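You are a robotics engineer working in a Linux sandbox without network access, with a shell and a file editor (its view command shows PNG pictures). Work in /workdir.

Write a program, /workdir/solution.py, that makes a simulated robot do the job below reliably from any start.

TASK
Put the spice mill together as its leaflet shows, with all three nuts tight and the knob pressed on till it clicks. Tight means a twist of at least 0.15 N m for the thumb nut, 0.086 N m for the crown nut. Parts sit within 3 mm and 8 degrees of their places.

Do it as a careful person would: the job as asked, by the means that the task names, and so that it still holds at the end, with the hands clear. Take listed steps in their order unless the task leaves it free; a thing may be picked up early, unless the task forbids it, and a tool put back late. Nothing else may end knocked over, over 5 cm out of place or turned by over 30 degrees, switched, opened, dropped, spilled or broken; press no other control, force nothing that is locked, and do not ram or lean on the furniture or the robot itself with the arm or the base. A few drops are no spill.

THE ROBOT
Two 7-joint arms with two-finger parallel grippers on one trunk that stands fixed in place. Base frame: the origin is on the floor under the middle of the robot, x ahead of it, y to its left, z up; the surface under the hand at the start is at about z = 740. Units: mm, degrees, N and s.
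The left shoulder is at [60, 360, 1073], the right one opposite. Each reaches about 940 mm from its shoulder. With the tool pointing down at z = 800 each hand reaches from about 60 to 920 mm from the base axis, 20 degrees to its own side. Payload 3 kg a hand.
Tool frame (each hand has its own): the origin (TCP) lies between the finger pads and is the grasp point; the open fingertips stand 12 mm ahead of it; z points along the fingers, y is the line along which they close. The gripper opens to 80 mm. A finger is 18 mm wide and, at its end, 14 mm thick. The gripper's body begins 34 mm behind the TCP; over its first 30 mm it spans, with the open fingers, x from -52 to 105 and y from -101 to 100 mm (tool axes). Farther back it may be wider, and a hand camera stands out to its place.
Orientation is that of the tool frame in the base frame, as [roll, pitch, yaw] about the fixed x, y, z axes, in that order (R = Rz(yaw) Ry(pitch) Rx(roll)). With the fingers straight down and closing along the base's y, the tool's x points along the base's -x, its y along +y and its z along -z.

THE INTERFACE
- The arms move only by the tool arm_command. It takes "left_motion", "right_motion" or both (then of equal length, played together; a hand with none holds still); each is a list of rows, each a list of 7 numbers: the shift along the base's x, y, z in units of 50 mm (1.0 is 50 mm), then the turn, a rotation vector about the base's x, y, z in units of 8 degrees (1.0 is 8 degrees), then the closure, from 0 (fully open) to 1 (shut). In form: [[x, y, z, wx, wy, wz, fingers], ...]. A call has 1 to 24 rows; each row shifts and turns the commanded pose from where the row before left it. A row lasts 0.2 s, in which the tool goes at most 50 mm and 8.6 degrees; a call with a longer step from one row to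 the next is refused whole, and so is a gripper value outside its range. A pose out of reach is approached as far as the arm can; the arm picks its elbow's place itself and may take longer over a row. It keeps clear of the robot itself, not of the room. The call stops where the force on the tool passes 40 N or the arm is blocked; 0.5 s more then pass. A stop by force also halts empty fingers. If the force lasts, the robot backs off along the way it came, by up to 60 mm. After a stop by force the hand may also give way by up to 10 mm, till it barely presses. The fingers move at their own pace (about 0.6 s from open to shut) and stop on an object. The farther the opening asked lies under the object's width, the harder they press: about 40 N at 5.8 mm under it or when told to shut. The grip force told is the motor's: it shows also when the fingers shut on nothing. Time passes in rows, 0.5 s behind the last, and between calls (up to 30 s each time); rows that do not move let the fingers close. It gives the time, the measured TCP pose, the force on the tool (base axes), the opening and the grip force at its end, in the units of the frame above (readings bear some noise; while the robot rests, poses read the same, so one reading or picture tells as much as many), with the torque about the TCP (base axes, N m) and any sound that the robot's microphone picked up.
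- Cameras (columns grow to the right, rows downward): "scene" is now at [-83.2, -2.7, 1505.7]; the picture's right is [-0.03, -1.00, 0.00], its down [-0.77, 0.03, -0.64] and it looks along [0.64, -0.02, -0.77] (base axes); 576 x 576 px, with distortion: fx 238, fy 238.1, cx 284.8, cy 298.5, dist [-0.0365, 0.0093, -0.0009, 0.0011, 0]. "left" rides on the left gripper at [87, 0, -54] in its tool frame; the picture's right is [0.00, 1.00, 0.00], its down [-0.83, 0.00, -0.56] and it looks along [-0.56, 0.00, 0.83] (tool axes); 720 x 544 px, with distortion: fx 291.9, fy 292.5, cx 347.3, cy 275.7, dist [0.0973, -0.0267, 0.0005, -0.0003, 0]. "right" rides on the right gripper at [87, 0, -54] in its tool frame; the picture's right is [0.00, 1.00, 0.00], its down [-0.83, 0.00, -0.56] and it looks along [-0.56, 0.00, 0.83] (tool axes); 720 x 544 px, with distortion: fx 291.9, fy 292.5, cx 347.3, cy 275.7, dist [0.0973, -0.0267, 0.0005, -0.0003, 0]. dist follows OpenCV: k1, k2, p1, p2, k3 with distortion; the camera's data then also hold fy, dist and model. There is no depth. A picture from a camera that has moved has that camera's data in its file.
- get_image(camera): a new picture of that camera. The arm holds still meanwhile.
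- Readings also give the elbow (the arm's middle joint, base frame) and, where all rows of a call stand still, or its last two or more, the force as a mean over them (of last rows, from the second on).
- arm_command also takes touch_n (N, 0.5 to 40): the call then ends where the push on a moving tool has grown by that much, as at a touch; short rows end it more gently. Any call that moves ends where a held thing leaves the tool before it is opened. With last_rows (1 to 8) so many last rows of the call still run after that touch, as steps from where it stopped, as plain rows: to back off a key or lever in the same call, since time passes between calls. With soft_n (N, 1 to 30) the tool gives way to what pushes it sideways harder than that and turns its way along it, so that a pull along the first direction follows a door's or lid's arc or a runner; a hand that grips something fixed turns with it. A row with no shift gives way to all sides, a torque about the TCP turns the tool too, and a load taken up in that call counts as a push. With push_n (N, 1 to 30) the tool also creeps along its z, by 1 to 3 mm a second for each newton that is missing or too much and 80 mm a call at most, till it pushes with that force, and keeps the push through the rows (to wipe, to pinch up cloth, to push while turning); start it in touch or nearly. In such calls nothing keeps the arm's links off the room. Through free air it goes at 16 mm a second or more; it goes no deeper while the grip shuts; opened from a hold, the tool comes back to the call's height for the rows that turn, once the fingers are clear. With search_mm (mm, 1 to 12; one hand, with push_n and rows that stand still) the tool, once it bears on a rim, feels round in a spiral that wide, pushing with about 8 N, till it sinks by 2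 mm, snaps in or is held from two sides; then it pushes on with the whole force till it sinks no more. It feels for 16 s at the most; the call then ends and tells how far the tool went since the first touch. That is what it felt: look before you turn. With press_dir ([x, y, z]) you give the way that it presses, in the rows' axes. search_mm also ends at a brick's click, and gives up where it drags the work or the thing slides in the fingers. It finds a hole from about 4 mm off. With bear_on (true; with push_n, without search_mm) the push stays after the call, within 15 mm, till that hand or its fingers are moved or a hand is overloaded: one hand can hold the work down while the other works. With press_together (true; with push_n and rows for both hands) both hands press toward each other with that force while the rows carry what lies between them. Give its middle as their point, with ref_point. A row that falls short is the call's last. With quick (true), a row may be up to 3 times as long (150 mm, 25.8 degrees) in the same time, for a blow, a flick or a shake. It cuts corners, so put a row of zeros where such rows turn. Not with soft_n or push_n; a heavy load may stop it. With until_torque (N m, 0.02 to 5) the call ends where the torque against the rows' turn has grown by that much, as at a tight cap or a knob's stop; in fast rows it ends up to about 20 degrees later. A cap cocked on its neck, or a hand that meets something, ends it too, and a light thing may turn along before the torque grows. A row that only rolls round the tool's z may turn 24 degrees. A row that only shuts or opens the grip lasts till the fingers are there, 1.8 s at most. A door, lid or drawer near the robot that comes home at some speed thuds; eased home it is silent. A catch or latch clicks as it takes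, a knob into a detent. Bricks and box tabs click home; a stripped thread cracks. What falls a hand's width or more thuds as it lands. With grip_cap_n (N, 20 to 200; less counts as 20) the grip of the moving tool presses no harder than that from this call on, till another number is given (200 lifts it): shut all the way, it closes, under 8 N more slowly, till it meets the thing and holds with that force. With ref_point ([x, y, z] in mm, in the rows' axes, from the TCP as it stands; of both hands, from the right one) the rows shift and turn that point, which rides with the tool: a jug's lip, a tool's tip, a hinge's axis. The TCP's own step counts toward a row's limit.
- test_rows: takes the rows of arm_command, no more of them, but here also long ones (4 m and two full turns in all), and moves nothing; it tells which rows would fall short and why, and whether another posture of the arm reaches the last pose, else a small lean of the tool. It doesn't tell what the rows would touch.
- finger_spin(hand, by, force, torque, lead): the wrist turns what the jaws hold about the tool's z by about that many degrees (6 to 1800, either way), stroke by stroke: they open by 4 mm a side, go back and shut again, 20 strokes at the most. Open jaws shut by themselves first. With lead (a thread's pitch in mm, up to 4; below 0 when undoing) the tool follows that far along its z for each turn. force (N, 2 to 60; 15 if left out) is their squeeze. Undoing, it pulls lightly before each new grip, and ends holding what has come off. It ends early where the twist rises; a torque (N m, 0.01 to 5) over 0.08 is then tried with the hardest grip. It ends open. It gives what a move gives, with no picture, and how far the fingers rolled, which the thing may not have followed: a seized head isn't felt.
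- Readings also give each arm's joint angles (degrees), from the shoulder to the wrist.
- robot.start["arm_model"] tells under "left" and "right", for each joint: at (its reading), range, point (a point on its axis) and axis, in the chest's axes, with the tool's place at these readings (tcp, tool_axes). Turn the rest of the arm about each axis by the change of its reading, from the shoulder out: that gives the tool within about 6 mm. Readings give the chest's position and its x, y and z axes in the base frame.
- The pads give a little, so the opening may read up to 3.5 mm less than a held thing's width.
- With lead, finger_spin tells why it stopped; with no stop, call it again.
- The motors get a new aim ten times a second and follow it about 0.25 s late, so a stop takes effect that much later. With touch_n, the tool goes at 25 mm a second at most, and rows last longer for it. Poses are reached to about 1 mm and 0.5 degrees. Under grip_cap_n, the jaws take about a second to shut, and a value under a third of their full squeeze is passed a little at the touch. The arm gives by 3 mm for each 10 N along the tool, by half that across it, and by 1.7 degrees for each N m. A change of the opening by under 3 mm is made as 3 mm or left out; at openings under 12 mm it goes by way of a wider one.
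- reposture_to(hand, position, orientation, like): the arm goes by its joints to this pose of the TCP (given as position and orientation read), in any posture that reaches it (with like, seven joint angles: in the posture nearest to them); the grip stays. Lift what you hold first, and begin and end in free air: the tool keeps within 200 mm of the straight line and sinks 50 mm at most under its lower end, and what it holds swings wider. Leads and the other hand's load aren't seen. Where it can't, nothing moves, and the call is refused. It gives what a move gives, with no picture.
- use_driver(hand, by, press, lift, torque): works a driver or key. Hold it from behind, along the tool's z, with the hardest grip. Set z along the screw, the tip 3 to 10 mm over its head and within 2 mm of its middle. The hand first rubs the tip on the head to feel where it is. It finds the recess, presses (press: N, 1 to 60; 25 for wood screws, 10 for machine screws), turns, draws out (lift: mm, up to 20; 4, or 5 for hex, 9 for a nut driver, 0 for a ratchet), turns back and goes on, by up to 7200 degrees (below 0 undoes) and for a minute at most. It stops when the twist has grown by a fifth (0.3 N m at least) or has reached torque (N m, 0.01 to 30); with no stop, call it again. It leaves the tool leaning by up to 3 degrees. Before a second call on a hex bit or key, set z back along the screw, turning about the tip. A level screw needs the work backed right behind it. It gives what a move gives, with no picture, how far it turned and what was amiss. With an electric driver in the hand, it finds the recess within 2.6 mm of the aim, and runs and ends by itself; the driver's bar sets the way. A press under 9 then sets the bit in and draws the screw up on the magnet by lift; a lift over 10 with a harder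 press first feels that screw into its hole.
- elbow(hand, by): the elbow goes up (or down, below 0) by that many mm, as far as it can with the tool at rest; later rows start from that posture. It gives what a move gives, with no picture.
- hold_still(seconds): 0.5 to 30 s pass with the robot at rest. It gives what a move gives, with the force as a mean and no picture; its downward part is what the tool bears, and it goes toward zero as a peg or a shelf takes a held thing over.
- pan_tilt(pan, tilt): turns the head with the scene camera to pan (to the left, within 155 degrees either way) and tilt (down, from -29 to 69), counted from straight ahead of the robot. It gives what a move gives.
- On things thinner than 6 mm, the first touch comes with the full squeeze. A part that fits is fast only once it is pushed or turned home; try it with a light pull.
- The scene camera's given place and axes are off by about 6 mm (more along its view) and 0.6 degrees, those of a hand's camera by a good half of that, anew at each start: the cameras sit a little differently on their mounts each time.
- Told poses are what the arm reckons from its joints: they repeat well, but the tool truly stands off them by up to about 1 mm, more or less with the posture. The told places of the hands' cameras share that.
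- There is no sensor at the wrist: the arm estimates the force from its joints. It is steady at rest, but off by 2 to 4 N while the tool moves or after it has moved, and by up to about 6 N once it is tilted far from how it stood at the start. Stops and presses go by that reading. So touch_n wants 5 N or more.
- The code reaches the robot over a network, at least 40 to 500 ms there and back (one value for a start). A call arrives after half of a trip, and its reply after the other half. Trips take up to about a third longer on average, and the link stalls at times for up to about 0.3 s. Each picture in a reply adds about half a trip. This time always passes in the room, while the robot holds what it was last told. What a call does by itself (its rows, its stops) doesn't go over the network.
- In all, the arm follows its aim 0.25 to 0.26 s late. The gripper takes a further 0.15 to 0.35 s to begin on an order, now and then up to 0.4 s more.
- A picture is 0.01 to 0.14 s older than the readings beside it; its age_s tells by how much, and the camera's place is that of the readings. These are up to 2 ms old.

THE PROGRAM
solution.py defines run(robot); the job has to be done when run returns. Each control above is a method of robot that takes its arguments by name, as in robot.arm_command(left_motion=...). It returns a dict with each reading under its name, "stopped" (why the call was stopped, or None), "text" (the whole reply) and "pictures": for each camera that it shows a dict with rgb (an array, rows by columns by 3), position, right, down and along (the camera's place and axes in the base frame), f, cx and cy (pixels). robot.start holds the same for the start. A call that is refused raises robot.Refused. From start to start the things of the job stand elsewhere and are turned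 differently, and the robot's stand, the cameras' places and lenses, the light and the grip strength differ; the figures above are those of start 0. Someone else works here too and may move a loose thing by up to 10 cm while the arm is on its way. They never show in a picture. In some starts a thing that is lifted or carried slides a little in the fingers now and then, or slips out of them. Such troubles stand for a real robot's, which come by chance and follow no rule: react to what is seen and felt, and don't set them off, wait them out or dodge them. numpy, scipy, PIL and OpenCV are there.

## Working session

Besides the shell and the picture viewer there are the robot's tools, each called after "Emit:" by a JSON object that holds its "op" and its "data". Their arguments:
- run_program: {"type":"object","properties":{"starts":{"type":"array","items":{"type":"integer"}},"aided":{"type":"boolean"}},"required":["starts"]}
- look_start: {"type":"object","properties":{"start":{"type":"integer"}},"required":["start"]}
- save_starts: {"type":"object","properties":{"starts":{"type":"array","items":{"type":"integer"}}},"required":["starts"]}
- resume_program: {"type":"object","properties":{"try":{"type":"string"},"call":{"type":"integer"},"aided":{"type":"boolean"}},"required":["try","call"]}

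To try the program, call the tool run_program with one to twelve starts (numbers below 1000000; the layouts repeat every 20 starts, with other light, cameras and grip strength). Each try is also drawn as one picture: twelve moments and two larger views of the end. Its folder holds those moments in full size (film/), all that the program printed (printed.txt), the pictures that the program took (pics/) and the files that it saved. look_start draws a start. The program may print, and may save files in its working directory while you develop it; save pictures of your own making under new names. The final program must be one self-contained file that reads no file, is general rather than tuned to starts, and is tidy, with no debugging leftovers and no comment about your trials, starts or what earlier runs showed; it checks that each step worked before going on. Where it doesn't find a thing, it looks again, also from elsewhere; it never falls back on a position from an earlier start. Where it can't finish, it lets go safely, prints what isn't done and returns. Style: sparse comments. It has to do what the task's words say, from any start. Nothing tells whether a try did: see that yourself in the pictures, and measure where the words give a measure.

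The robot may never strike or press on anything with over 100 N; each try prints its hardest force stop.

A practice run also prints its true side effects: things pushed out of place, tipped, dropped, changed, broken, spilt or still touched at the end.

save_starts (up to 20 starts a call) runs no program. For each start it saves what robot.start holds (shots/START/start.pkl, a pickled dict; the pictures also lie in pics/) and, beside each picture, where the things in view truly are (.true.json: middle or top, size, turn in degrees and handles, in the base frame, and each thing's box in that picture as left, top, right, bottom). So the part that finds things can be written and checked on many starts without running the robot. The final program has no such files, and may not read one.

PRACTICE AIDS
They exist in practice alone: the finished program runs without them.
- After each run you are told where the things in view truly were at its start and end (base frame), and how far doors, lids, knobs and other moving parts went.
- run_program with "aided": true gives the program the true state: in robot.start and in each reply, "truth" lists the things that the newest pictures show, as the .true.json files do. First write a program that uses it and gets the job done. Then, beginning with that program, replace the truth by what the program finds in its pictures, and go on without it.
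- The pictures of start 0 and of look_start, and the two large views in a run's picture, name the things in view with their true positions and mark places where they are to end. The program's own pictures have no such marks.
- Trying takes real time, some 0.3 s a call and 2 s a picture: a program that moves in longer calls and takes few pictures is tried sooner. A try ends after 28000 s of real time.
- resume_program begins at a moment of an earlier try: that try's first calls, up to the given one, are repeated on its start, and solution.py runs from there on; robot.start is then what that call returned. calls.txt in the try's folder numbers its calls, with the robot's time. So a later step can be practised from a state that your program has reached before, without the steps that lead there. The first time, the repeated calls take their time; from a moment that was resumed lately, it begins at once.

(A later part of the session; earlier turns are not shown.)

```bash
cd /workdir && cat src/j_steps.py
```

```text
# ---------------------------------------------------------------- fitting parts

class Fitting(Placing):
    def seatings(self, arm, hold, thing, seat, opening, ways=None):
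        """The turns of a seat in the box at which the hand can hold the thing there, best first.
        ways are the directions in the box that the hand may face, each with the arc that it has to roll through."""
        found = []
        yaws = np.arange(0, 360, thing.shape.period or 15)
        if ways:
            yaws = [way - facing(seat @ inverse(hold)) for way, _ in ways]
        for yaw, arc in zip(yaws, [arc for _, arc in ways] if ways else itertools.repeat(0)):
            turned = seat @ turn(z=yaw)
            tool = self.box.pose @ turned @ inverse(hold)
            if arm.reaches(tool, roll=arc) and self.clearance(arm, tool, opening, self.mill + [thing]) > 8:
                room = self.clearance(arm, tool, opening, [thing])
                if room > 0.2:
                    found.append((min(room, 10) - abs(arm.wrist_angle(tool)) / 30, turned))
        return [turned for _, turned in sorted(found, key=lambda pair: -pair[0])]

    def look_at_mill(self, arm, tool):
        """Measures the box, and what the hand holds, from over a tool pose."""
        top = self.CRUISE + 15 - self.lowest(arm, tool)
        views = list(self.two_looks(arm, tool, (top, top + 25), (top, top + 25)))
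        self.find_box(views)
        if arm.load:
            self.check_load(arm, views)
        return views

    def bring(self, thing, seat, ways=None):
        """Fetches the thing and holds it high over its seat. Returns the arm, the seat as turned, and the views."""
        arm = self.fetch(thing, lambda g: self.seatings(g.arm, g.hold, thing, seat, g.span + 10, ways))
        seats = self.seatings(arm, arm.grasp.hold, thing, seat, arm.grasp.span + 10, ways)
        return arm, seats[0], self.look_at_mill(arm, self.box.pose @ seats[0] @ inverse(arm.hold))

    def left_to_go(self, arm, seat):
        return float((arm.pose @ arm.hold)[2, 3] - (self.box.pose @ seat)[2, 3])

    def sink(self, arm, seat, entry, beyond=0.0, slack=1.5):
        """Lowers the held thing to the seat, from entry mm above it by touch, feeling for the hole where it is caught."""
        start = self.box.pose @ raised(seat, entry + 3) @ inverse(arm.hold)
        arm.move(raised(start, arm.aim[2, 3] - start[2, 3]), start, step=15)
        arm.settle(start)
        twist = {'hopper': 1.2, 'crank': 5}.get(arm.load.name, 0)
        for trial in (0, 0, 1, -2, 3, -4, 5, -6) if twist else (0,) * 4:
            if trial:
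                axis = frame(spot(arm.pose @ arm.hold))
                arm.move(raised(arm.aim, 2), raised(axis @ turn(z=trial * twist) @ inverse(axis) @ arm.aim, 2))
            arm.slide([0, 0, -self.left_to_go(arm, seat) - beyond], touch_n=6)
            self.trace(arm, 'sink %.1f' % self.left_to_go(arm, seat))
            arm.check_grip()
            if self.left_to_go(arm, seat) < slack:
                return
            if not trial or arm.load.name == 'crank':
                arm.play([arm.aim] * 3, push_n=6, search_mm=3)
                self.trace(arm, 'search %.1f' % self.left_to_go(arm, seat))
        raise Failed('the %s does not go down' % arm.load.name)

    def leave(self, arm, seat):
        thing = arm.load
        self.let_go(arm)
        thing.seat, thing.pose = seat, self.box.pose @ seat
        self.rise(arm)
        return thing

    def height_off(self, views, thing):
        """How far over its seat the thing shows; infinite where it doesn't show there."""
        self.hide(views, thing)
        pose, support = refine(views, thing.shape, thing.pose, (0.4, 0.4, 5, 0.01, 0.01, 3), reaches=(5, 3, 2, 1.5))
        self.note('seated', thing, views, pose, support)
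        return pose[2, 3] - thing.pose[2, 3] if support > 0.4 else np.inf

    def confirm(self, arm, thing):
        """Looks, if need be from more sides, whether the thing sits at its seat."""
        if abs(self.height_off([arm.view()], thing)) > 2:
            views = self.look_at_mill(arm, tool_at(spot(thing.pose), facing(arm.aim)))
            if abs(self.height_off(views, thing)) > 2.5:
                thing.seat = None
                raise Failed('the %s does not sit at its place' % thing.name)

    def stack(self, name, height, entry, drop=0.0, yaw=0.0):
        """Puts a part on the mill's axis; with drop it slides the last of the way, where the hand can't follow."""
        arm, release, _ = self.bring(self.loose(name), shift(z=height + drop) @ turn(z=yaw))
        self.sink(arm, release, entry - height - drop, 0.0 if drop else 1.0)
        self.confirm(arm, self.leave(arm, raised(release, -drop)))

    def find_crank(self, views):
        """Measures where the crank points and how it hangs."""
        crank = self.named('crank')[0]
        self.hide(views, crank)
        moves = [turn(z=yaw) @ turn(y=droop) for yaw in range(-15, 15) for droop in (0, 2.5, 5)]
        seats = [shift(z=133) @ turn(z=yaw) for yaw in range(0, 360, 30)]
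        scores = np.array([rate(views, crank.shape, self.box.pose @ seat, moves, 1.0) for seat in seats])
        i, j = np.unravel_index(scores.argmax(), scores.shape)
        pose = self.box.pose @ seats[i] @ moves[j]
        pose, support = refine(views, crank.shape, pose, (0.5, 0.5, 1, 0.01, 2, 5), pose[:3, :3])
        self.note('crank', crank, views, pose, support)
        if support < 0.4:
            raise Failed('the crank does not show on the spindle')
        crank.pose, crank.seat = pose, inverse(self.box.pose) @ pose
        return yaw_of(crank.seat)

    def swing(self, arm, by, step):
        """Takes the hand round the mill's axis."""
        axis = frame(spot(self.box.pose))
        shares = np.linspace(0, 1, int(abs(by) / step) + 2)[1:]
        if not arm.play([axis @ turn(z=by * s) @ inverse(axis) @ arm.aim for s in shares]):
            raise Failed('the crank does not turn')

    def wind(self, arm, nut, thread, way):
        """Runs a nut down in strokes until the twist is felt. way is where the hand faces at mid-stroke."""
        height = nut.seat[2, 3]

        def tool(yaw):
            return self.box.pose @ tool_at([*nut.seat[:2, 3], height + thread.tips + 12], way + yaw)

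        top = self.CRUISE - self.lowest(arm, tool(0))
        if apart(arm.aim, tool(0)) > 5:
            self.travel(arm, raised(tool(0), top), alone=False)
        arm.grip(thread.opening)
        arm.move(raised(tool(0), arm.aim[2, 3] - tool(0)[2, 3]))
        if not arm.move(tool(0), touch_n=10):
            raise Failed('the hand met something at the %s' % nut.name)
        arm.settle(tool(0))
        yaw, cap, free = 0.0, 20, []
        for _ in range(60):
            arm.regrip(thread.opening, nut.seat[2, 3] - height, thread.arc - yaw, cap)
            nut.seat[2, 3] = height
            if not thread.opening - 11 < arm.width < thread.opening - 4:
                nut.seat = None
                raise Undone('the %s is not between the fingers' % nut.name)
            yaw, felt = thread.arc, []
            if len(free) < 8 or height > thread.tight + 0.8 * thread.pitch:
                free.append(arm.torque[2])
                step = 2 * thread.arc
            else:
                step = 20
            while yaw > -thread.arc:
                step = min(step, yaw + thread.arc)
                if not arm.play(arm.rolls(arm.aim, -step)):
                    raise Failed('the hand was stopped at the %s' % nut.name)
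                yaw -= step
                height = max(height - thread.pitch * step / 360, thread.tight)
                felt.append(arm.torque[2] - np.median(free))
                if len(felt) >= 8 and np.mean(felt[-8:]) > thread.twist + 0.065:
                    self.trace(arm, 'tight %s' % np.round(felt, 2))
                    arm.grip(thread.opening + 3, grip_cap_n=200)
                    nut.seat[2, 3] = thread.tight
                    nut.pose = self.box.pose @ nut.seat
                    return
                step = 4 if max(felt[-2:]) > 0.1 else 20
            self.trace(arm, 'stroke %.1f %s' % (height, np.round(felt, 2)))
            if len(felt) == 1:
                free.append(arm.torque[2])
            elif len(felt) > 12 and np.median(felt) > 0.09:
                cap = 200
        raise Failed('the %s does not get tight' % nut.name)


# ---------------------------------------------------------------- the leaflet's steps

# heights of the nut's foot when set on and when tight, its pitch, the twist asked for,
# and the hand's stroke: half arc, opening, fingertips over the nut's foot
Thread = collections.namedtuple('Thread', 'loose tight pitch twist arc opening tips')
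THUMB = Thread(88.0, 81.3, 1.0, 0.15, 50, 30.5, 7.0)
CROWN = Thread(145.7, 141.3, 0.8, 0.086, 45, 29.5, 3.0)
DRAWER_SEAT = shift(0, -69, 10)


class Assembly(Fitting):
    def insert_drawer(self):
        self.place_box()
        drawer = self.loose('drawer')
        ahead, started, inside = (shift(0, -out, 1.6) @ DRAWER_SEAT for out in (108, 88, 48))
        arm = self.fetch(drawer, lambda g: all(self.seatings(g.arm, g.hold, drawer, seat, 72) for seat in (ahead, inside)),
                         [Thing('corridor', self.box.pose, CORRIDOR)])
        for aside, up in ((0, 0), (0, 1.5), (0, -1.2), (1.3, 0.5), (-1.3, 0.5), (0, 3.5)):
            self.look_at_mill(arm, self.box.pose @ ahead @ inverse(arm.hold))
            tools = [self.box.pose @ shift(aside, 0, up) @ seat @ inverse(arm.hold) for seat in (ahead, started, inside)]
            arm.move(raised(tools[0], 25), step=20)
            arm.move(tools[0], touch_n=10)
            arm.settle(tools[0])
            if self.slips_in(arm, tools[1]):
                break
            arm.move(tools[0], raised(tools[0], 30), step=10)
        else:
            raise Failed('the drawer does not go in')
        for _ in range(3):
            if apart(arm.aim, tools[2]) > 2:
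                arm.move(tools[2], touch_n=12)
        arm.slide([0, 0, -1.6 - up], touch_n=7)
        self.leave(arm, shift(y=apply(inverse(self.box.pose), spot(arm.pose @ arm.hold))[1] + 69) @ DRAWER_SEAT)

    def slips_in(self, arm, goal):
        """Whether the hand gets to goal without shoving the box, which gives way unfelt; the other hand watches it."""
        watcher = arm.other
        self.travel(watcher, tool_at(spot(self.box.pose) + [-10, 130 * watcher.sign, 190], -75 * watcher.sign), OPEN, alone=False)
        self.find_box([watcher.view()])
        before = self.box.pose
        went = arm.move(goal, touch_n=9)
        after, support = refine(self.hide([watcher.view()], self.box), self.box.shape, before, UPRIGHT, reaches=(20, 12, 7, 4, 2, 1.5))
        self.trace(arm, 'drawer started %s %.1f %.2f' % (went, apart(before, after), support))
        self.park(watcher)
        if support > 0.45:
            self.set_box(after)
        arm.check_grip()
        return went and support > 0.45 and apart(before, after) < 3

    def close_drawer(self):
        drawer = self.named('drawer')[0]
        for _ in range(4):
            pusher = tool_at([0, -69 - 29 - 9, 36], 90)
            arm = min(self.arms, key=lambda arm: arm.strain(self.box.pose @ pusher) + arm.parked)
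            self.look_at_mill(arm, self.box.pose @ shift(y=-30) @ pusher)
            out = self.drawer_out([arm.view()], drawer)
            if out < 1.5:
                return
            start = self.box.pose @ shift(y=-out - 10) @ pusher
            self.travel(arm, raised(start, 30), 0)
            if not arm.move(start, touch_n=10):
                raise Failed('the hand met something before the drawer')
            arm.move(self.box.pose @ shift(y=1.5) @ pusher, touch_n=15)
            arm.move(self.box.pose @ shift(y=-15) @ pusher, step=15)
            self.rise(arm)
        raise Failed('the drawer does not shut')

    def drawer_out(self, views, drawer):
        """Measures how far the drawer stands out."""
        self.hide(views, drawer)
        outs = np.arange(-2, 100, 1.0)
        knob = self.box.pose @ DRAWER_SEAT @ shift(0, -8, 20) @ turn(x=90)
        scores = [rate(views, SHAPES['drawer knob'], knob @ shift(z=out), [np.eye(4)], 0.6)[0] for out in outs]
        drawer.seat = shift(y=-outs[np.argmax(scores)]) @ DRAWER_SEAT
        drawer.pose = self.box.pose @ drawer.seat
        self.note('out', Thing('drawer knob', knob), views, knob @ shift(z=outs[np.argmax(scores)]), max(scores))
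        return outs[np.argmax(scores)]

    def set_thumb_nut(self, stud):
        nuts = [t for t in self.named('thumb nut') if t.seat is None] or [self.loose('thumb nut')]
        nut = max(nuts, key=lambda t: t.pose[1, 3] * np.sign(apply(self.box.pose, (*stud, 0))[1] - self.box.pose[1, 3]))
        arm, seat, _ = self.bring(nut, shift(*stud, THUMB.loose), [(bearing(stud) + 180, THUMB.arc)])
        self.sink(arm, seat, 96 - THUMB.loose, 1.0, 2.0)
        arm.grip(THUMB.opening)
        arm.load, nut.seat, nut.pose = None, seat, self.box.pose @ seat

    def tighten_thumb_nut(self, stud):
        nut = min((t for t in self.mill if t.name == 'thumb nut'), key=lambda t: norm(t.seat[:2, 3] - stud))
        way = bearing(stud) + 180
        tool = self.box.pose @ tool_at([*stud, 100], way)
        arm = min((arm for arm in self.arms if arm.reaches(tool, 0, THUMB.arc)), key=lambda arm: apart(arm.aim, tool), default=None)
        if not arm:
            raise Failed('the thumb nut is out of reach')
        self.park(arm.other)
        self.wind(arm, nut, THUMB, way)
        self.rise(arm)
        views = self.look_at_mill(arm, tool)
        if abs(self.height_off(views, nut)) > 2.5:
            raise Failed('the thumb nut is not down on the hopper')

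    def fit_crank(self):
        crank = self.loose('crank')
        arm = min(self.arms, key=lambda arm: arm.parked)
        views = self.look_at_mill(arm, tool_at(spot(self.box.pose), bearing(spot(self.box.pose) - arm.shoulder)))
        spindle = self.named('spindle')[0]
        self.hide(views, spindle)
        pose, _ = sweep(views, SHAPES['square'], spindle.pose, 1.5, 0.5, range(-45, 45, 3))
        pose, support = refine(views, SHAPES['square'], pose, (1, 1, 0.5, 0.01, 0.01, 5), reaches=(2, 1.5, 1.5))
        self.note('square', Thing('square', spindle.pose), views, pose, support)
        if support < 0.4:
            raise Failed("the spindle's square does not show")
        yaw = wrap(yaw_of(pose) - yaw_of(self.box.pose), 90)
        arm, seat, _ = self.bring(crank, shift(z=133.5) @ turn(z=yaw))
        self.sink(arm, seat, TIP - 133.5, 0.5)
        self.swing(arm, -yaw_of(inverse(self.box.pose) @ arm.pose @ arm.hold), 4)
        self.leave(arm, shift(z=133))
        self.find_crank(self.look_at_mill(arm, arm.aim))

    def set_crown_nut(self):
        arm, seat, _ = self.bring(self.loose('crown nut'), shift(z=CROWN.loose))
        self.sink(arm, seat, TIP - CROWN.loose, 1.0, 2.0)
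        self.confirm(arm, self.leave(arm, seat))

    def tighten_crown_nut(self):
        """One hand forks the crank's end, so that the spindle can't turn along."""
        arm, helper = self.arms
        nut = self.named('crown nut')[0]
        yaw = self.find_crank(self.look_at_mill(arm, self.box.pose @ tool_at([0, 0, 160], 90)))
        if abs(yaw) > 25:
            yaw = self.point_crank()
        fork = self.box.pose @ turn(z=yaw) @ tool_at([78, 0, 136], 180, 65)
        self.travel(helper, fork @ shift(z=-45), 50)
        if not helper.move(fork, touch_n=10):
            raise Failed('the hand met something at the crank')
        helper.settle(fork)
        helper.grip(20.5)
        self.swing(helper, -yaw, 3)
        self.wind(arm, nut, CROWN, 0)
        self.rise(arm)
        helper.grip(40)
        helper.move(helper.aim @ shift(z=-45), step=15)
        views = self.look_at_mill(arm, self.box.pose @ tool_at([0, 0, 160], 90))
        self.find_crank(views)
        if abs(self.height_off(views, nut)) > 2.5:
            raise Failed('the crown nut is not down on the crank')

    def press_knob(self):
        knob, crank = self.loose('knob'), self.named('crank')[0]
        pin = shift(CRANK_THROW, 0, 8)
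        arm, seat, views = self.bring(knob, frame(spot(crank.seat @ pin)), [(0, 0), (180, 0)])
        self.find_crank(views)
        seat[:3, 3] = spot(crank.seat @ pin)
        self.sink(arm, seat, 13, 0.0, 5.0)
        for force in (12, 18, 24, 30, 30):
            arm.play([arm.aim] * 6, push_n=force)
            self.trace(arm, 'push %.1f' % self.left_to_go(arm, seat))
            if 'heard' in arm.reading['text']:
                break
        else:
            raise Failed('the knob does not click')
        arm.play([arm.aim] * 4, push_n=2)
        self.leave(arm, seat)

    def point_crank(self):
        """Nudges the crank, between nearly shut fingers, to where the leaflet has it. Returns what is left."""
        crank, knobs = self.named('crank')[0], [t for t in self.mill if t.name == 'knob']
        cage, height = (27.5, 172) if knobs else (19.5, 144)
        arm = self.arms[1]
        for trial in range(6):
            yaw = self.find_crank(self.look_at_mill(arm, self.box.pose @ turn(z=yaw_of(crank.seat)) @ tool_at([50, 0, height], 180)))
            for knob in knobs:
                knob.seat = crank.seat @ shift(CRANK_THROW, 0, 8)
                knob.pose = self.box.pose @ knob.seat
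            if abs(yaw) < 1 + trial / 4:
                return yaw
            tool = self.box.pose @ turn(z=yaw) @ tool_at([CRANK_THROW if knobs else 50, 0, height], 180)
            self.travel(arm, raised(tool, 30), cage + 14)
            if not arm.move(tool, touch_n=8):
                raise Failed('the hand met something at the crank')
            arm.settle(tool)
            arm.grip(cage)
            self.swing(arm, -yaw, 1.5)
            arm.settle(self.box.pose @ turn(z=-yaw) @ inverse(self.box.pose) @ tool)
            arm.grip(cage + 12)
            self.rise(arm)
        raise Failed('the crank does not stay where it should point')

    def recover(self):
        """Frees the hands after a step that went wrong; what one still holds goes back where it was."""
        for arm in self.arms:
            if arm.load and arm.width < arm.grasp.span / 2:
                arm.load = None
            if not arm.load and arm.opening < 28:
                arm.grip(max(arm.width + 8, arm.opening), grip_cap_n=200)
            if not arm.load and lean_of(arm.aim) > 50:
                arm.move(arm.aim @ shift(z=-45), step=15)
            self.rise(arm)
        for arm in self.arms:
            if arm.load:
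                self.put_down(arm, arm.origin)

    def steps(self):
        yield 'the drawer', self.insert_drawer
        yield 'shutting the drawer', self.close_drawer
        yield 'the spindle', lambda: self.stack('spindle', 48, BUSH)
        yield 'the cone burr', lambda: self.stack('cone', 66.5, TIP, 40.5)
        yield 'the ring burr', lambda: self.stack('ring', 70, TIP, 29)
        yield 'the spacer', lambda: self.stack('spacer', 86.5, TIP, 13)
        yield 'the hopper', lambda: self.stack('hopper', LID, TIP - 30, yaw=-45)
        for order, stud in zip(('first', 'second'), STUDS):
            yield 'the %s thumb nut' % order, functools.partial(self.set_thumb_nut, stud)
            yield 'tightening the %s thumb nut' % order, functools.partial(self.tighten_thumb_nut, stud)
        yield 'the washer', lambda: self.stack('washer', 120, TIP)
        yield 'the collar', lambda: self.stack('collar', 125, TIP)
        yield 'the crank', self.fit_crank
        yield 'the crown nut', self.set_crown_nut
        yield 'tightening the crown nut', self.tighten_crown_nut
        yield 'the knob', self.press_knob
        yield 'pointing the crank', self.point_crank

    def work(self, index=0, unsure=True):
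        steps, failures = list(self.steps()), collections.Counter()
        while index < len(steps) and failures[index] < 5:
            try:
                if unsure:
                    self.recover()
                    self.survey()
                    unsure = False
                steps[index][1]()
                self.note_step(index, steps[index][0])
                index += 1
            except (Failed, self.robot.Refused) as trouble:
                print('Trouble with %s: %s.' % (steps[index][0], trouble))
                self.note_trouble()
                failures[index] += 1
                index -= isinstance(trouble, Undone)
                unsure = True
        try:
            self.recover()
            for arm in self.arms:
                self.park(arm)
        except (Failed, self.robot.Refused) as trouble:
            print('The hands are not back at rest: %s.' % trouble)
        undone = ', '.join(name for name, _ in steps[index:])
        print('Not done: %s.' % undone if undone else 'The spice mill is put together.')


def run(robot):
    Assembly(robot).work()
```

```bash
cd /workdir && cat src/dev.py src/exlib.py src/o1.py lg.sh lib.py t4.py sv8.py; ls runs | tail -30; free -m; nproc
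```

```text
# ---------------- dev tail
import pickle, time, os
np.set_printoptions(precision=2, suppress=True, linewidth=200)
NAMES = {'spice mill box': 'box', 'mill drawer': 'drawer', 'mill spindle': 'spindle', 'cone burr': 'cone', 'ring burr': 'ring', 'brass spacer': 'spacer', 'mill hopper': 'hopper', 'nylon washer': 'washer', 'copper collar': 'collar', 'mill crank': 'crank', 'thumb nut': 'thumb nut', 'crown nut': 'crown nut', 'crank knob': 'knob', 'spindle block': 'block'}
def true_pose(t):
    n = NAMES[t['name']]; x, y, z = t['centre']; a = t['yaw']
    if n == 'drawer': return standing(x, y, a) @ shift(0, -35.5, 0)
    if n == 'crank': return standing(x, y, a) @ shift(-36, 0, 0)
    if n == 'hopper': return standing(x, y, a - 45)
    if n == 'spindle': return standing(x, y, a, 6)
    if n == 'knob' and t['tilt'] > 45: return standing(x, y, a, 13) @ turn(y=-90) @ shift(z=-17)
    return standing(x, y, a)
def truths(things):
    return [(NAMES[t['name']], true_pose(t)) for t in things if t['name'] in NAMES]
def overlay(view, shape, pose, size=300, text=''):
    e = view.edges(shape, pose); allp = view.pixels(apply(pose, shape.skin))
    uv = view.pixels(apply(pose, e[:, :3])) if len(e) else np.zeros((0, 2))
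    mid = (allp.min(0) + allp.max(0)) / 2; half = min(max((allp.max(0) - allp.min(0)).max() / 2 + 14, 30), 330); s = size / 2 / half
    M = np.array([[-s, 0, size / 2 + s * mid[0]], [0, -s, size / 2 + s * mid[1]]])
    a = cv2.warpAffine(np.ascontiguousarray(view.picture['rgb'][..., ::-1]), M, (size, size), flags=cv2.INTER_CUBIC)
    a = np.clip((a / 255.) ** .8 * 255, 0, 255).astype(np.uint8)
    for u in uv @ M[:, :2].T + M[:, 2]: cv2.circle(a, (int(round(u[0])), int(round(u[1]))), 1, (255, 255, 0), -1)
    cv2.putText(a, text, (3, 14), 0, .45, (0, 255, 255), 1)
    return a
def sheet(ims, cols=5):
    ims = list(ims)
    while len(ims) % cols: ims.append(ims[0] * 0)
    return np.vstack([np.hstack(ims[i:i + cols]) for i in range(0, len(ims), cols)])
def fmt(p): return f'[{p[0,3]:.2f} {p[1,3]:.2f} {p[2,3]-TABLE:.2f} yaw {yaw_of(p):.2f} tilt {tilt_of(p):.2f}]'
def state(arm, tag=''):
    print(f'  {tag} t={arm.reading["time_s"]} {arm.side} p={spot(arm.pose)-[0,0,TABLE]} err={spot(arm.pose)-spot(arm.aim)} rot={rotation_between(arm.aim,arm.pose)} F={arm.force} T={arm.torque} w={arm.width} gf={arm.reading[arm.side+"_grip_force"]} stop={arm.stopped}', extra(arm.reading))
def extra(r):
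    return [l for l in r['text'].split('\n') if not l.startswith(('left_', 'right_', 'time_s', 'chest', 'head pan')) and 'joints allow' not in l and l != r['stopped']]
IMS = []; LOG = open('log.txt', 'w', buffering=1); TRUTH = {}
def log(*a): print(*a, file=LOG)
def show(view, shape, pose, text=''):
    IMS.append(overlay(view, shape, pose, size=220, text=f'{len(IMS)} {text}')); n = (len(IMS) - 1) // 40
    cv2.imwrite(f'sheet{n}.jpg', sheet(IMS[40 * n:], 8))
def note(self, tag, thing, views, pose, support, was=None):
    was = thing.pose if was is None else was; err = ''
    ts = [t for t in self.robot.truth if NAMES.get(t['name']) == thing.name]
    if ts:
        c = apply(pose, thing.shape.middle); t = min(ts, key=lambda t: norm(c - t['centre'])); err = f'ERR {(c - t["centre"]).round(1)} true yaw {t["yaw"]} tilt {t["tilt"]}'
    log(f'#{len(IMS)} c{self.robot.n} {tag} {thing.name} {fmt(pose)} d={spot(pose) - spot(was)} r={rotation_between(was, pose)} s={support:.2f} {err}')
    if tag != 'spotted' or support < .5: show(views[-1], thing.shape, pose, f'{tag} {thing.name} {support:.2f}')
def trace(self, arm, tag):
    log(f'  c{self.robot.n} {tag} | t={arm.reading["time_s"]} {arm.side} p={(spot(arm.pose)-[0,0,TABLE]).round(1)} F={arm.force} w={arm.width}', (arm.stopped or '')[:70], [l[:150] for l in extra(arm.reading) if not l.startswith('stops so')] or '')
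def note_step(self, index, name):
    log(f'=== done {index} {name} call {self.robot.n} t={self.arms[0].reading["time_s"]}'); save(self, f'step{index}')
def note_trouble(self):
    import traceback; log('!!! TROUBLE', ' < '.join(f'{f.name}:{f.lineno}' for f in traceback.extract_tb(sys.exc_info()[2])[::-1]), sys.exc_info()[1])
    for a in self.arms: trace(self, a, 'state')
    if hasattr(self, 'patience'):
        self.patience -= 1
        if self.patience < 0: raise SystemExit('out of patience')
import sys
Bench.note, Bench.trace, Bench.note_step, Bench.note_trouble = note, trace, note_step, note_trouble
class Counter:
    def __init__(self, robot, n=0): self.robot, self.n, self.start, self.Refused, self.truth = robot, n, robot.start, robot.Refused, []
    def __getattr__(self, k):
        f = getattr(self.robot, k)
        def g(**a):
            self.n += 1; r = f(**a)
            if k == 'get_image': self.truth = r.get('truth') or []
            elif 'heard' in r['text'] or (r['stopped'] and 'as was asked' not in r['stopped']): log(f'  c{self.n} EVENT', (r['stopped'] or '')[:160], [l[:100] for l in extra(r)])
            return r
        return g
def save(b, name):
    d = dict(n=b.robot.n, things=[(t.name, t.pose, t.seat) for t in b.things], surveys=b.surveys, terrain=[(f.shape.heights, f.shape.low) for f in b.fixtures],
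             arms=[(a.mount, a.opening, a.aim, a.parked) for a in b.arms])
    pickle.dump(d, open(name + '.pkl', 'wb'))
def load(robot, path):
    d = pickle.load(open('/workdir/runs/' + path + '.pkl', 'rb')); b = Assembly(Counter(robot, d['n'])); b.calibrated = True; b.surveys = d['surveys']
    for n, p, s in d['things']: t = Thing(n, p); t.seat = s; b.things.append(t)
    for a, (m, o, aim, parked) in zip(b.arms, d['arms']): a.mount, a.opening, a.aim, a.parked = m, o, aim, parked
    for h, low in d['terrain']: b.fixtures.append(terrain(h, low))
    return b
def terrain(h, low):
    t = Terrain.__new__(Terrain); t.heights, t.low = h, low
    t.field = 4 * distance_transform_edt(h[..., None] <= np.arange(0, 320, 4.)) - 2; t.high = low + 4 * (np.array(t.field.shape) - 1)
    t.skin, t.radius, t.height, t.middle = np.zeros((0, 3)), np.inf, 0.0, low
    return Thing('clutter', standing(0, 0), t)
def run(robot):
    b = Assembly(Counter(robot)); b.patience = PATIENCE
    if LAST is not None: steps = list(b.steps())[:LAST]; b.steps = lambda: steps
    b.work()
PATIENCE, LAST = 4, None
PATIENCE, LAST = 4, None
#!/bin/bash
# lg.sh RUN PATTERN [grep options]
r=$1; p=$2; shift; shift
grep -v -E "spotted|stroke|state \|" runs/$r/log.txt | sed -E 's/ r=\[[^]]*\]//; s/tilt 0.0[01]//; s/  +/ /g; s/; the commanded pose is now the measured one//; s/\(the readings are from after the stop\)//; s/stopped in row ([0-9]+) \([a-z]+ hand\): the force on the tool changed by as much?/TOUCH/; s/ \| t=[0-9.]+//' | awk -v a=${A:-0} -v b=${B:-9999} '{if (match($0,/ c[0-9]+ /)) c=substr($0,RSTART+2,RLENGTH-3)+0; if (c>=a && c<=b) print}' | grep -E "$@" "$p" | cut -c1-${W:-165}
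import glob
for _f in sorted(glob.glob('/workdir/src/[a-z]_*.py'))+['/workdir/src/dev.py']:
    exec(compile(open(_f).read(),_f,'exec'))
# offline planning test: whole job with faked motions
from lib import *
import sys, layouts
os.chdir('/tmp'); exec(open('/workdir/src/exlib.py').read()); os.chdir('/workdir')
class R:
    start=pickle.load(open('shots/1/start.pkl','rb')); Refused=Exception
def bench(s):
    b=Assembly(Counter(R))
    if os.path.exists(f'pics/bench{s+20}.pkl'):
        things,te=pickle.load(open(f'pics/bench{s+20}.pkl','rb')); b.fixtures=[terrain(te['heights'],te['low'])]
    else:
        things=sorted(truths(layouts.layout(s)),key=lambda t:t[0]!='box')
    b.things=[Thing(n,p) for n,p in things]; b.said=[]
    def pick(t,g):
        tool=t.pose@inverse(g.hold); a=g.arm; a.load,a.hold,a.grasp=t,g.hold,g; b.said.append(f'{t.name[:4]}{a.side[0].upper()}{lean_of(tool):.0f}'.replace('L0','L').replace('R0','R')); return a
    def put(a,p): a.load.pose=p; a.load=None; b.said[-1]='('+b.said[-1]+')'
    def drag(full):
        path,a,g=b.box_grip(full); assert len(path)>1; b.said.append(f'{len(full)}/'); b.said.append(f'DRAG{len(path)}{a.side[0]}[{path[-1][0,3]:.0f},{path[-1][1,3]:.0f},{yaw_of(path[-1]):.0f}]'); b.paths.append(path); b.set_box(path[-1])
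    b.pick,b.put_down,b.drag_box=pick,put,drag; b.look_at_mill=lambda a,t:[]; b.paths=[]
    return b
def draw(b,im,col):
    px=lambda p:(int(220-p[1]*.44),int(330-(p[0]-280)*.44))
    for t in b.things:
        cv2.polylines(im,[cv2.convexHull(np.array([px(q) for q in apply(t.pose,t.shape.skin)]))],True,col,1)
    cv2.line(im,px(spot(b.box.pose)),px(apply(b.box.pose,(0,-208,0))),col,2)
    for path in b.paths: cv2.polylines(im,[np.array([px(spot(p)) for p in path])],False,(255,0,0),1)
ims=[]
for s in map(int,sys.argv[2:]):
    b=bench(s); t0=time.time(); im=np.full((330,440,3),255,np.uint8); draw(b,im,(170,170,170))
    try:
        b.place_box(); draw(b,im,(0,0,200)); b.said.append(f'{time.time()-t0:.0f}s|')
        if sys.argv[1]=='box': raise Failed('')
        d=b.loose('drawer'); a=b.fetch(d,lambda g:all(b.seatings(g.arm,g.hold,d,shift(0,-o,1.3)@DRAWER_SEAT,72) for o in (108,48)),[Thing('c',b.box.pose,CORRIDOR)]); a.load=None; d.seat=DRAWER_SEAT; b.set_box(b.box.pose)
        for n,seat,drop,ways in [('spindle',shift(z=48),0,None),('cone',shift(z=107),40.5,None),('ring',shift(z=99),29,None),('spacer',shift(z=99.5),13,None),('hopper',shift(z=78)@turn(z=-45),0,None)]+[('thumb nut',shift(*q,88),6.7,[(bearing(q)+180,50)]) for q in STUDS]+[('washer',shift(z=120),0,None),('collar',shift(z=125),0,None),('crank',shift(z=133.5),0,None),('crown nut',shift(z=145.7),4.4,None),('knob',shift(72,0,141),0,[(0,0),(180,0)])]:
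            if not b.named(n) or all(t.seat is not None for t in b.named(n)): continue
            t=b.loose(n); a,st,_=b.bring(t,seat,ways); a.load=None; t.seat=raised(st,-drop); b.set_box(b.box.pose)
    except Failed as e: b.said.append('FAILED '+str(e))
    print(s,' '.join(b.said),f'{time.time()-t0:.0f}s',flush=True); cv2.putText(im,str(s),(5,20),0,.6,(0,0,255),2); ims.append(im)
cv2.imwrite(f'pics/plan{sys.argv[1]}.png',sheet(ims,4))
from sv import *
import sys, types
class R:
    start=pickle.load(open('shots/1/start.pkl','rb')); Refused=Exception
def mk(arm,p,tool):
    v=View(p,types.SimpleNamespace(pose=tool,width=80,mount=arm.mount)); v.arm=arm; return v
def bench(s,verbose=True):
    d=data(s); T=truths(d['truth']); b=Assembly(R); A={a.side:a for a in b.arms}; log=[]
    Bench.note=lambda self,tag,thing,views,pose,support,was=None: log.append((thing.name,pose,support)) if tag=='spotted' else None
    b.overview=lambda:[mk(A[sd],p,t) for sd,p,t in d['survey']]
    b.box_views=lambda:[mk(A[sd],p,t) for sd,p,t in d['calib']]
    t0=time.time(); b.survey(); out=[]
    for t in b.things:
        q=min((p for n,p in T if n==t.name),key=lambda p:apart(p,t.pose))
        per=360 if t.name in('box','knob') else t.shape.period
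        ye=wrap((bearing(t.pose[:3,2])-bearing(q[:3,2])) if t.name=='knob' else yaw_of(t.pose)-yaw_of(q),per) if per else 0
        sup=[x[2] for x in log if x[1] is t.pose]
        out.append(f'{t.name[:4]}{"!!!" if apart(q,t.pose)>4 or abs(ye)>6 else ""} {apart(q,t.pose):.0f}/{ye:.0f}/{sup[0]*100 if sup else 0:.0f}')
    h=b.fixtures[0].shape.heights; r=np.argwhere(h>40); lf=[t['centre'] for t in d['truth'] if t['name']=='spice mill leaflet'][0]
    if verbose: print(s,len(b.things),len(log),f'{time.time()-t0:.0f}s',' '.join(out),flush=True)
    pickle.dump(([(t.name,t.pose) for t in b.things],b.fixtures[0].shape.__dict__),open(f'pics/bench{s}.pkl','wb'))
    return b
if __name__=='__main__':
    for s in map(int,sys.argv[1:]): bench(s)
025_start20
025_start21
025_start22
025_start24
025_start26
025_start27
025_start28
025_start29
025_start30
025_start31
025_start32
025_start33
026_start0
026_start4
026_start5
027_start0
027_start4
027_start5
028_start1
028_start10
028_start11
028_start12
028_start2
028_start3
028_start4
028_start5
028_start6
028_start7
028_start8
028_start9
               total        used        free      shared  buff/cache   available
Mem:            3984         341        3411          13         456        3643
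Swap:              0           0           0
2
```

```bash
cd /workdir && ls pics | head -100; ls runs/027_start0; cat runs/027_start0/printed.txt | tail -40; python3 layouts.py | head -30; cat layouts.py; cat sv.py | head -30
```

```text
a.png
b.png
bench20.pkl
bench21.pkl
bench22.pkl
bench23.pkl
bench24.pkl
bench25.pkl
bench26.pkl
bench27.pkl
bench28.pkl
bench29.pkl
bench30.pkl
bench31.pkl
bench32.pkl
bench33.pkl
cands.pkl
lay.png
lf00.png
lf02.png
lf11.png
lf12.png
lf20.png
lf21.png
m0.png
m1.png
mount20.pkl
mount21.pkl
mount22.pkl
mount23.pkl
mount24.pkl
mount25.pkl
mount26.pkl
mount27.pkl
mount28.pkl
mount29.pkl
mount30.pkl
mount31.pkl
mount32.pkl
mount33.pkl
plana.png
planb.png
planbox.png
slot.png
sv.png
tea.png
teb.png
calls.txt
film
film.png
log.txt
pics
printed.txt
sheet0.jpg
sheet1.jpg
sheet2.jpg
solution.py
step0.pkl
step1.pkl
step10.pkl
step11.pkl
step12.pkl
step13.pkl
step14.pkl
step15.pkl
step16.pkl
step17.pkl
step2.pkl
step3.pkl
step4.pkl
step5.pkl
step6.pkl
step7.pkl
step8.pkl
step9.pkl
Trouble with the drawer: the box did not slide.
Trouble with the drawer: the drawer is not in the fingers.
The spice mill is put together.
box [659.00 31.00 0.00 yaw -90.00 tilt 0.00]
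drawer [722.62 -256.51 0.00 yaw 179.00 tilt 0.00]
spindle [516.00 177.00 6.00 yaw -80.00 tilt 0.00]
cone [418.00 260.00 0.00 yaw -86.00 tilt 0.00]
ring [688.00 185.00 0.00 yaw -155.00 tilt 0.00]
spacer [472.00 -27.00 0.00 yaw -97.00 tilt 0.00]
hopper [698.00 337.00 0.00 yaw -143.00 tilt 0.00]
washer [744.00 -98.00 0.00 yaw 147.00 tilt 0.00]
collar [427.00 -102.00 0.00 yaw -162.00 tilt 0.00]
crank [594.91 -120.49 0.00 yaw -176.00 tilt 0.00]
thumb nut [538.00 -68.00 0.00 yaw 145.00 tilt 0.00]
thumb nut [686.00 -113.00 0.00 yaw 161.00 tilt 0.00]
crown nut [643.00 -163.00 0.00 yaw 8.00 tilt 0.00]
knob [614.76 -268.13 13.00 yaw 119.00 tilt 90.00]
block [516.00 177.00 0.00 yaw -80.00 tilt 0.00]
from lib import *
import json
def layout(s):
    seen={}
    for c in ('scene','left','right'):
        for t in json.load(open(f'shots/{s}/pics/000_{c}.true.json'))['things']:
            seen[(t['name'],tuple(t.get('centre',t.get('top',[]))))]=t
    return list(seen.values())
if __name__=='__main__':
    ims=[]
    for s in range(20):
        im=np.full((330,440,3),255,np.uint8); k=.44
        px=lambda p:(int(220-p[1]*k),int(330-(p[0]-280)*k))
        for t in layout(s):
            if t['name'] in NAMES:
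                n=NAMES[t['name']]; p=true_pose(t); sk=apply(p,SHAPES[n].skin)
                h=cv2.convexHull(np.array([px(q) for q in sk]))
                cv2.polylines(im,[h],True,(0,0,0),1); c=px(spot(p))
                if n=='box': cv2.line(im,c,px(apply(p,(0,-208,0))),(0,0,255),2); [cv2.circle(im,px(apply(p,(*q,0))),3,(255,0,0),-1) for q in STUDS]
                elif n!='spindle': cv2.putText(im,n[:4],(c[0]+5,c[1]),0,.35,(0,120,0),1)
            elif 'centre' in t:
                p=standing(*t['centre'][:2],t['yaw']); a,b=np.array(t['size'][:2])/2
                cv2.polylines(im,[np.array([px(apply(p,(i*a,j*b,0))) for i,j in((1,1),(1,-1),(-1,-1),(-1,1))])],True,(200,100,200),1)
        for sh in SHOULDERS.values(): cv2.circle(im,px(sh),int(797*k),(200,200,200),1)
        cv2.putText(im,str(s),(5,20),0,.6,(0,0,255),2); cv2.rectangle(im,(0,0),(439,329),(0,0,0),1); ims.append(im)
    cv2.imwrite('pics/lay.png',sheet(ims,4))
    for n,p in truths(layout(1)): print(n,fmt(p))
from lib import *
import glob
def data(s):
    d = pickle.load(open(sorted(glob.glob(f'runs/*_start{s}/survey.pkl'))[-1], 'rb'))
    seen = {}
    for t in d['truth']: seen[(t['name'], tuple(t.get('centre', t.get('top', []))))] = t
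    d['truth'] = list(seen.values()); return d
def ortho(v, z=0, step=1.5):
    xs = np.arange(1050, 230, -step); ys = np.arange(600, -600, -step)
    g = np.stack([*np.meshgrid(xs, ys, indexing='ij'), np.full((len(xs), len(ys)), TABLE + z)], -1)
    px = v.pixels(g); return cv2.remap(v.picture['rgb'], px.astype(np.float32), None, cv2.INTER_LINEAR)
if __name__ == '__main__':
    d = data(24); ims = []
    for side, p, tool in d['survey']: ims.append(p['rgb'][::-1, ::-1, ::-1])
    cv2.imwrite('pics/sv.png', sheet(ims[:2] + ims[4:6], 2))
```

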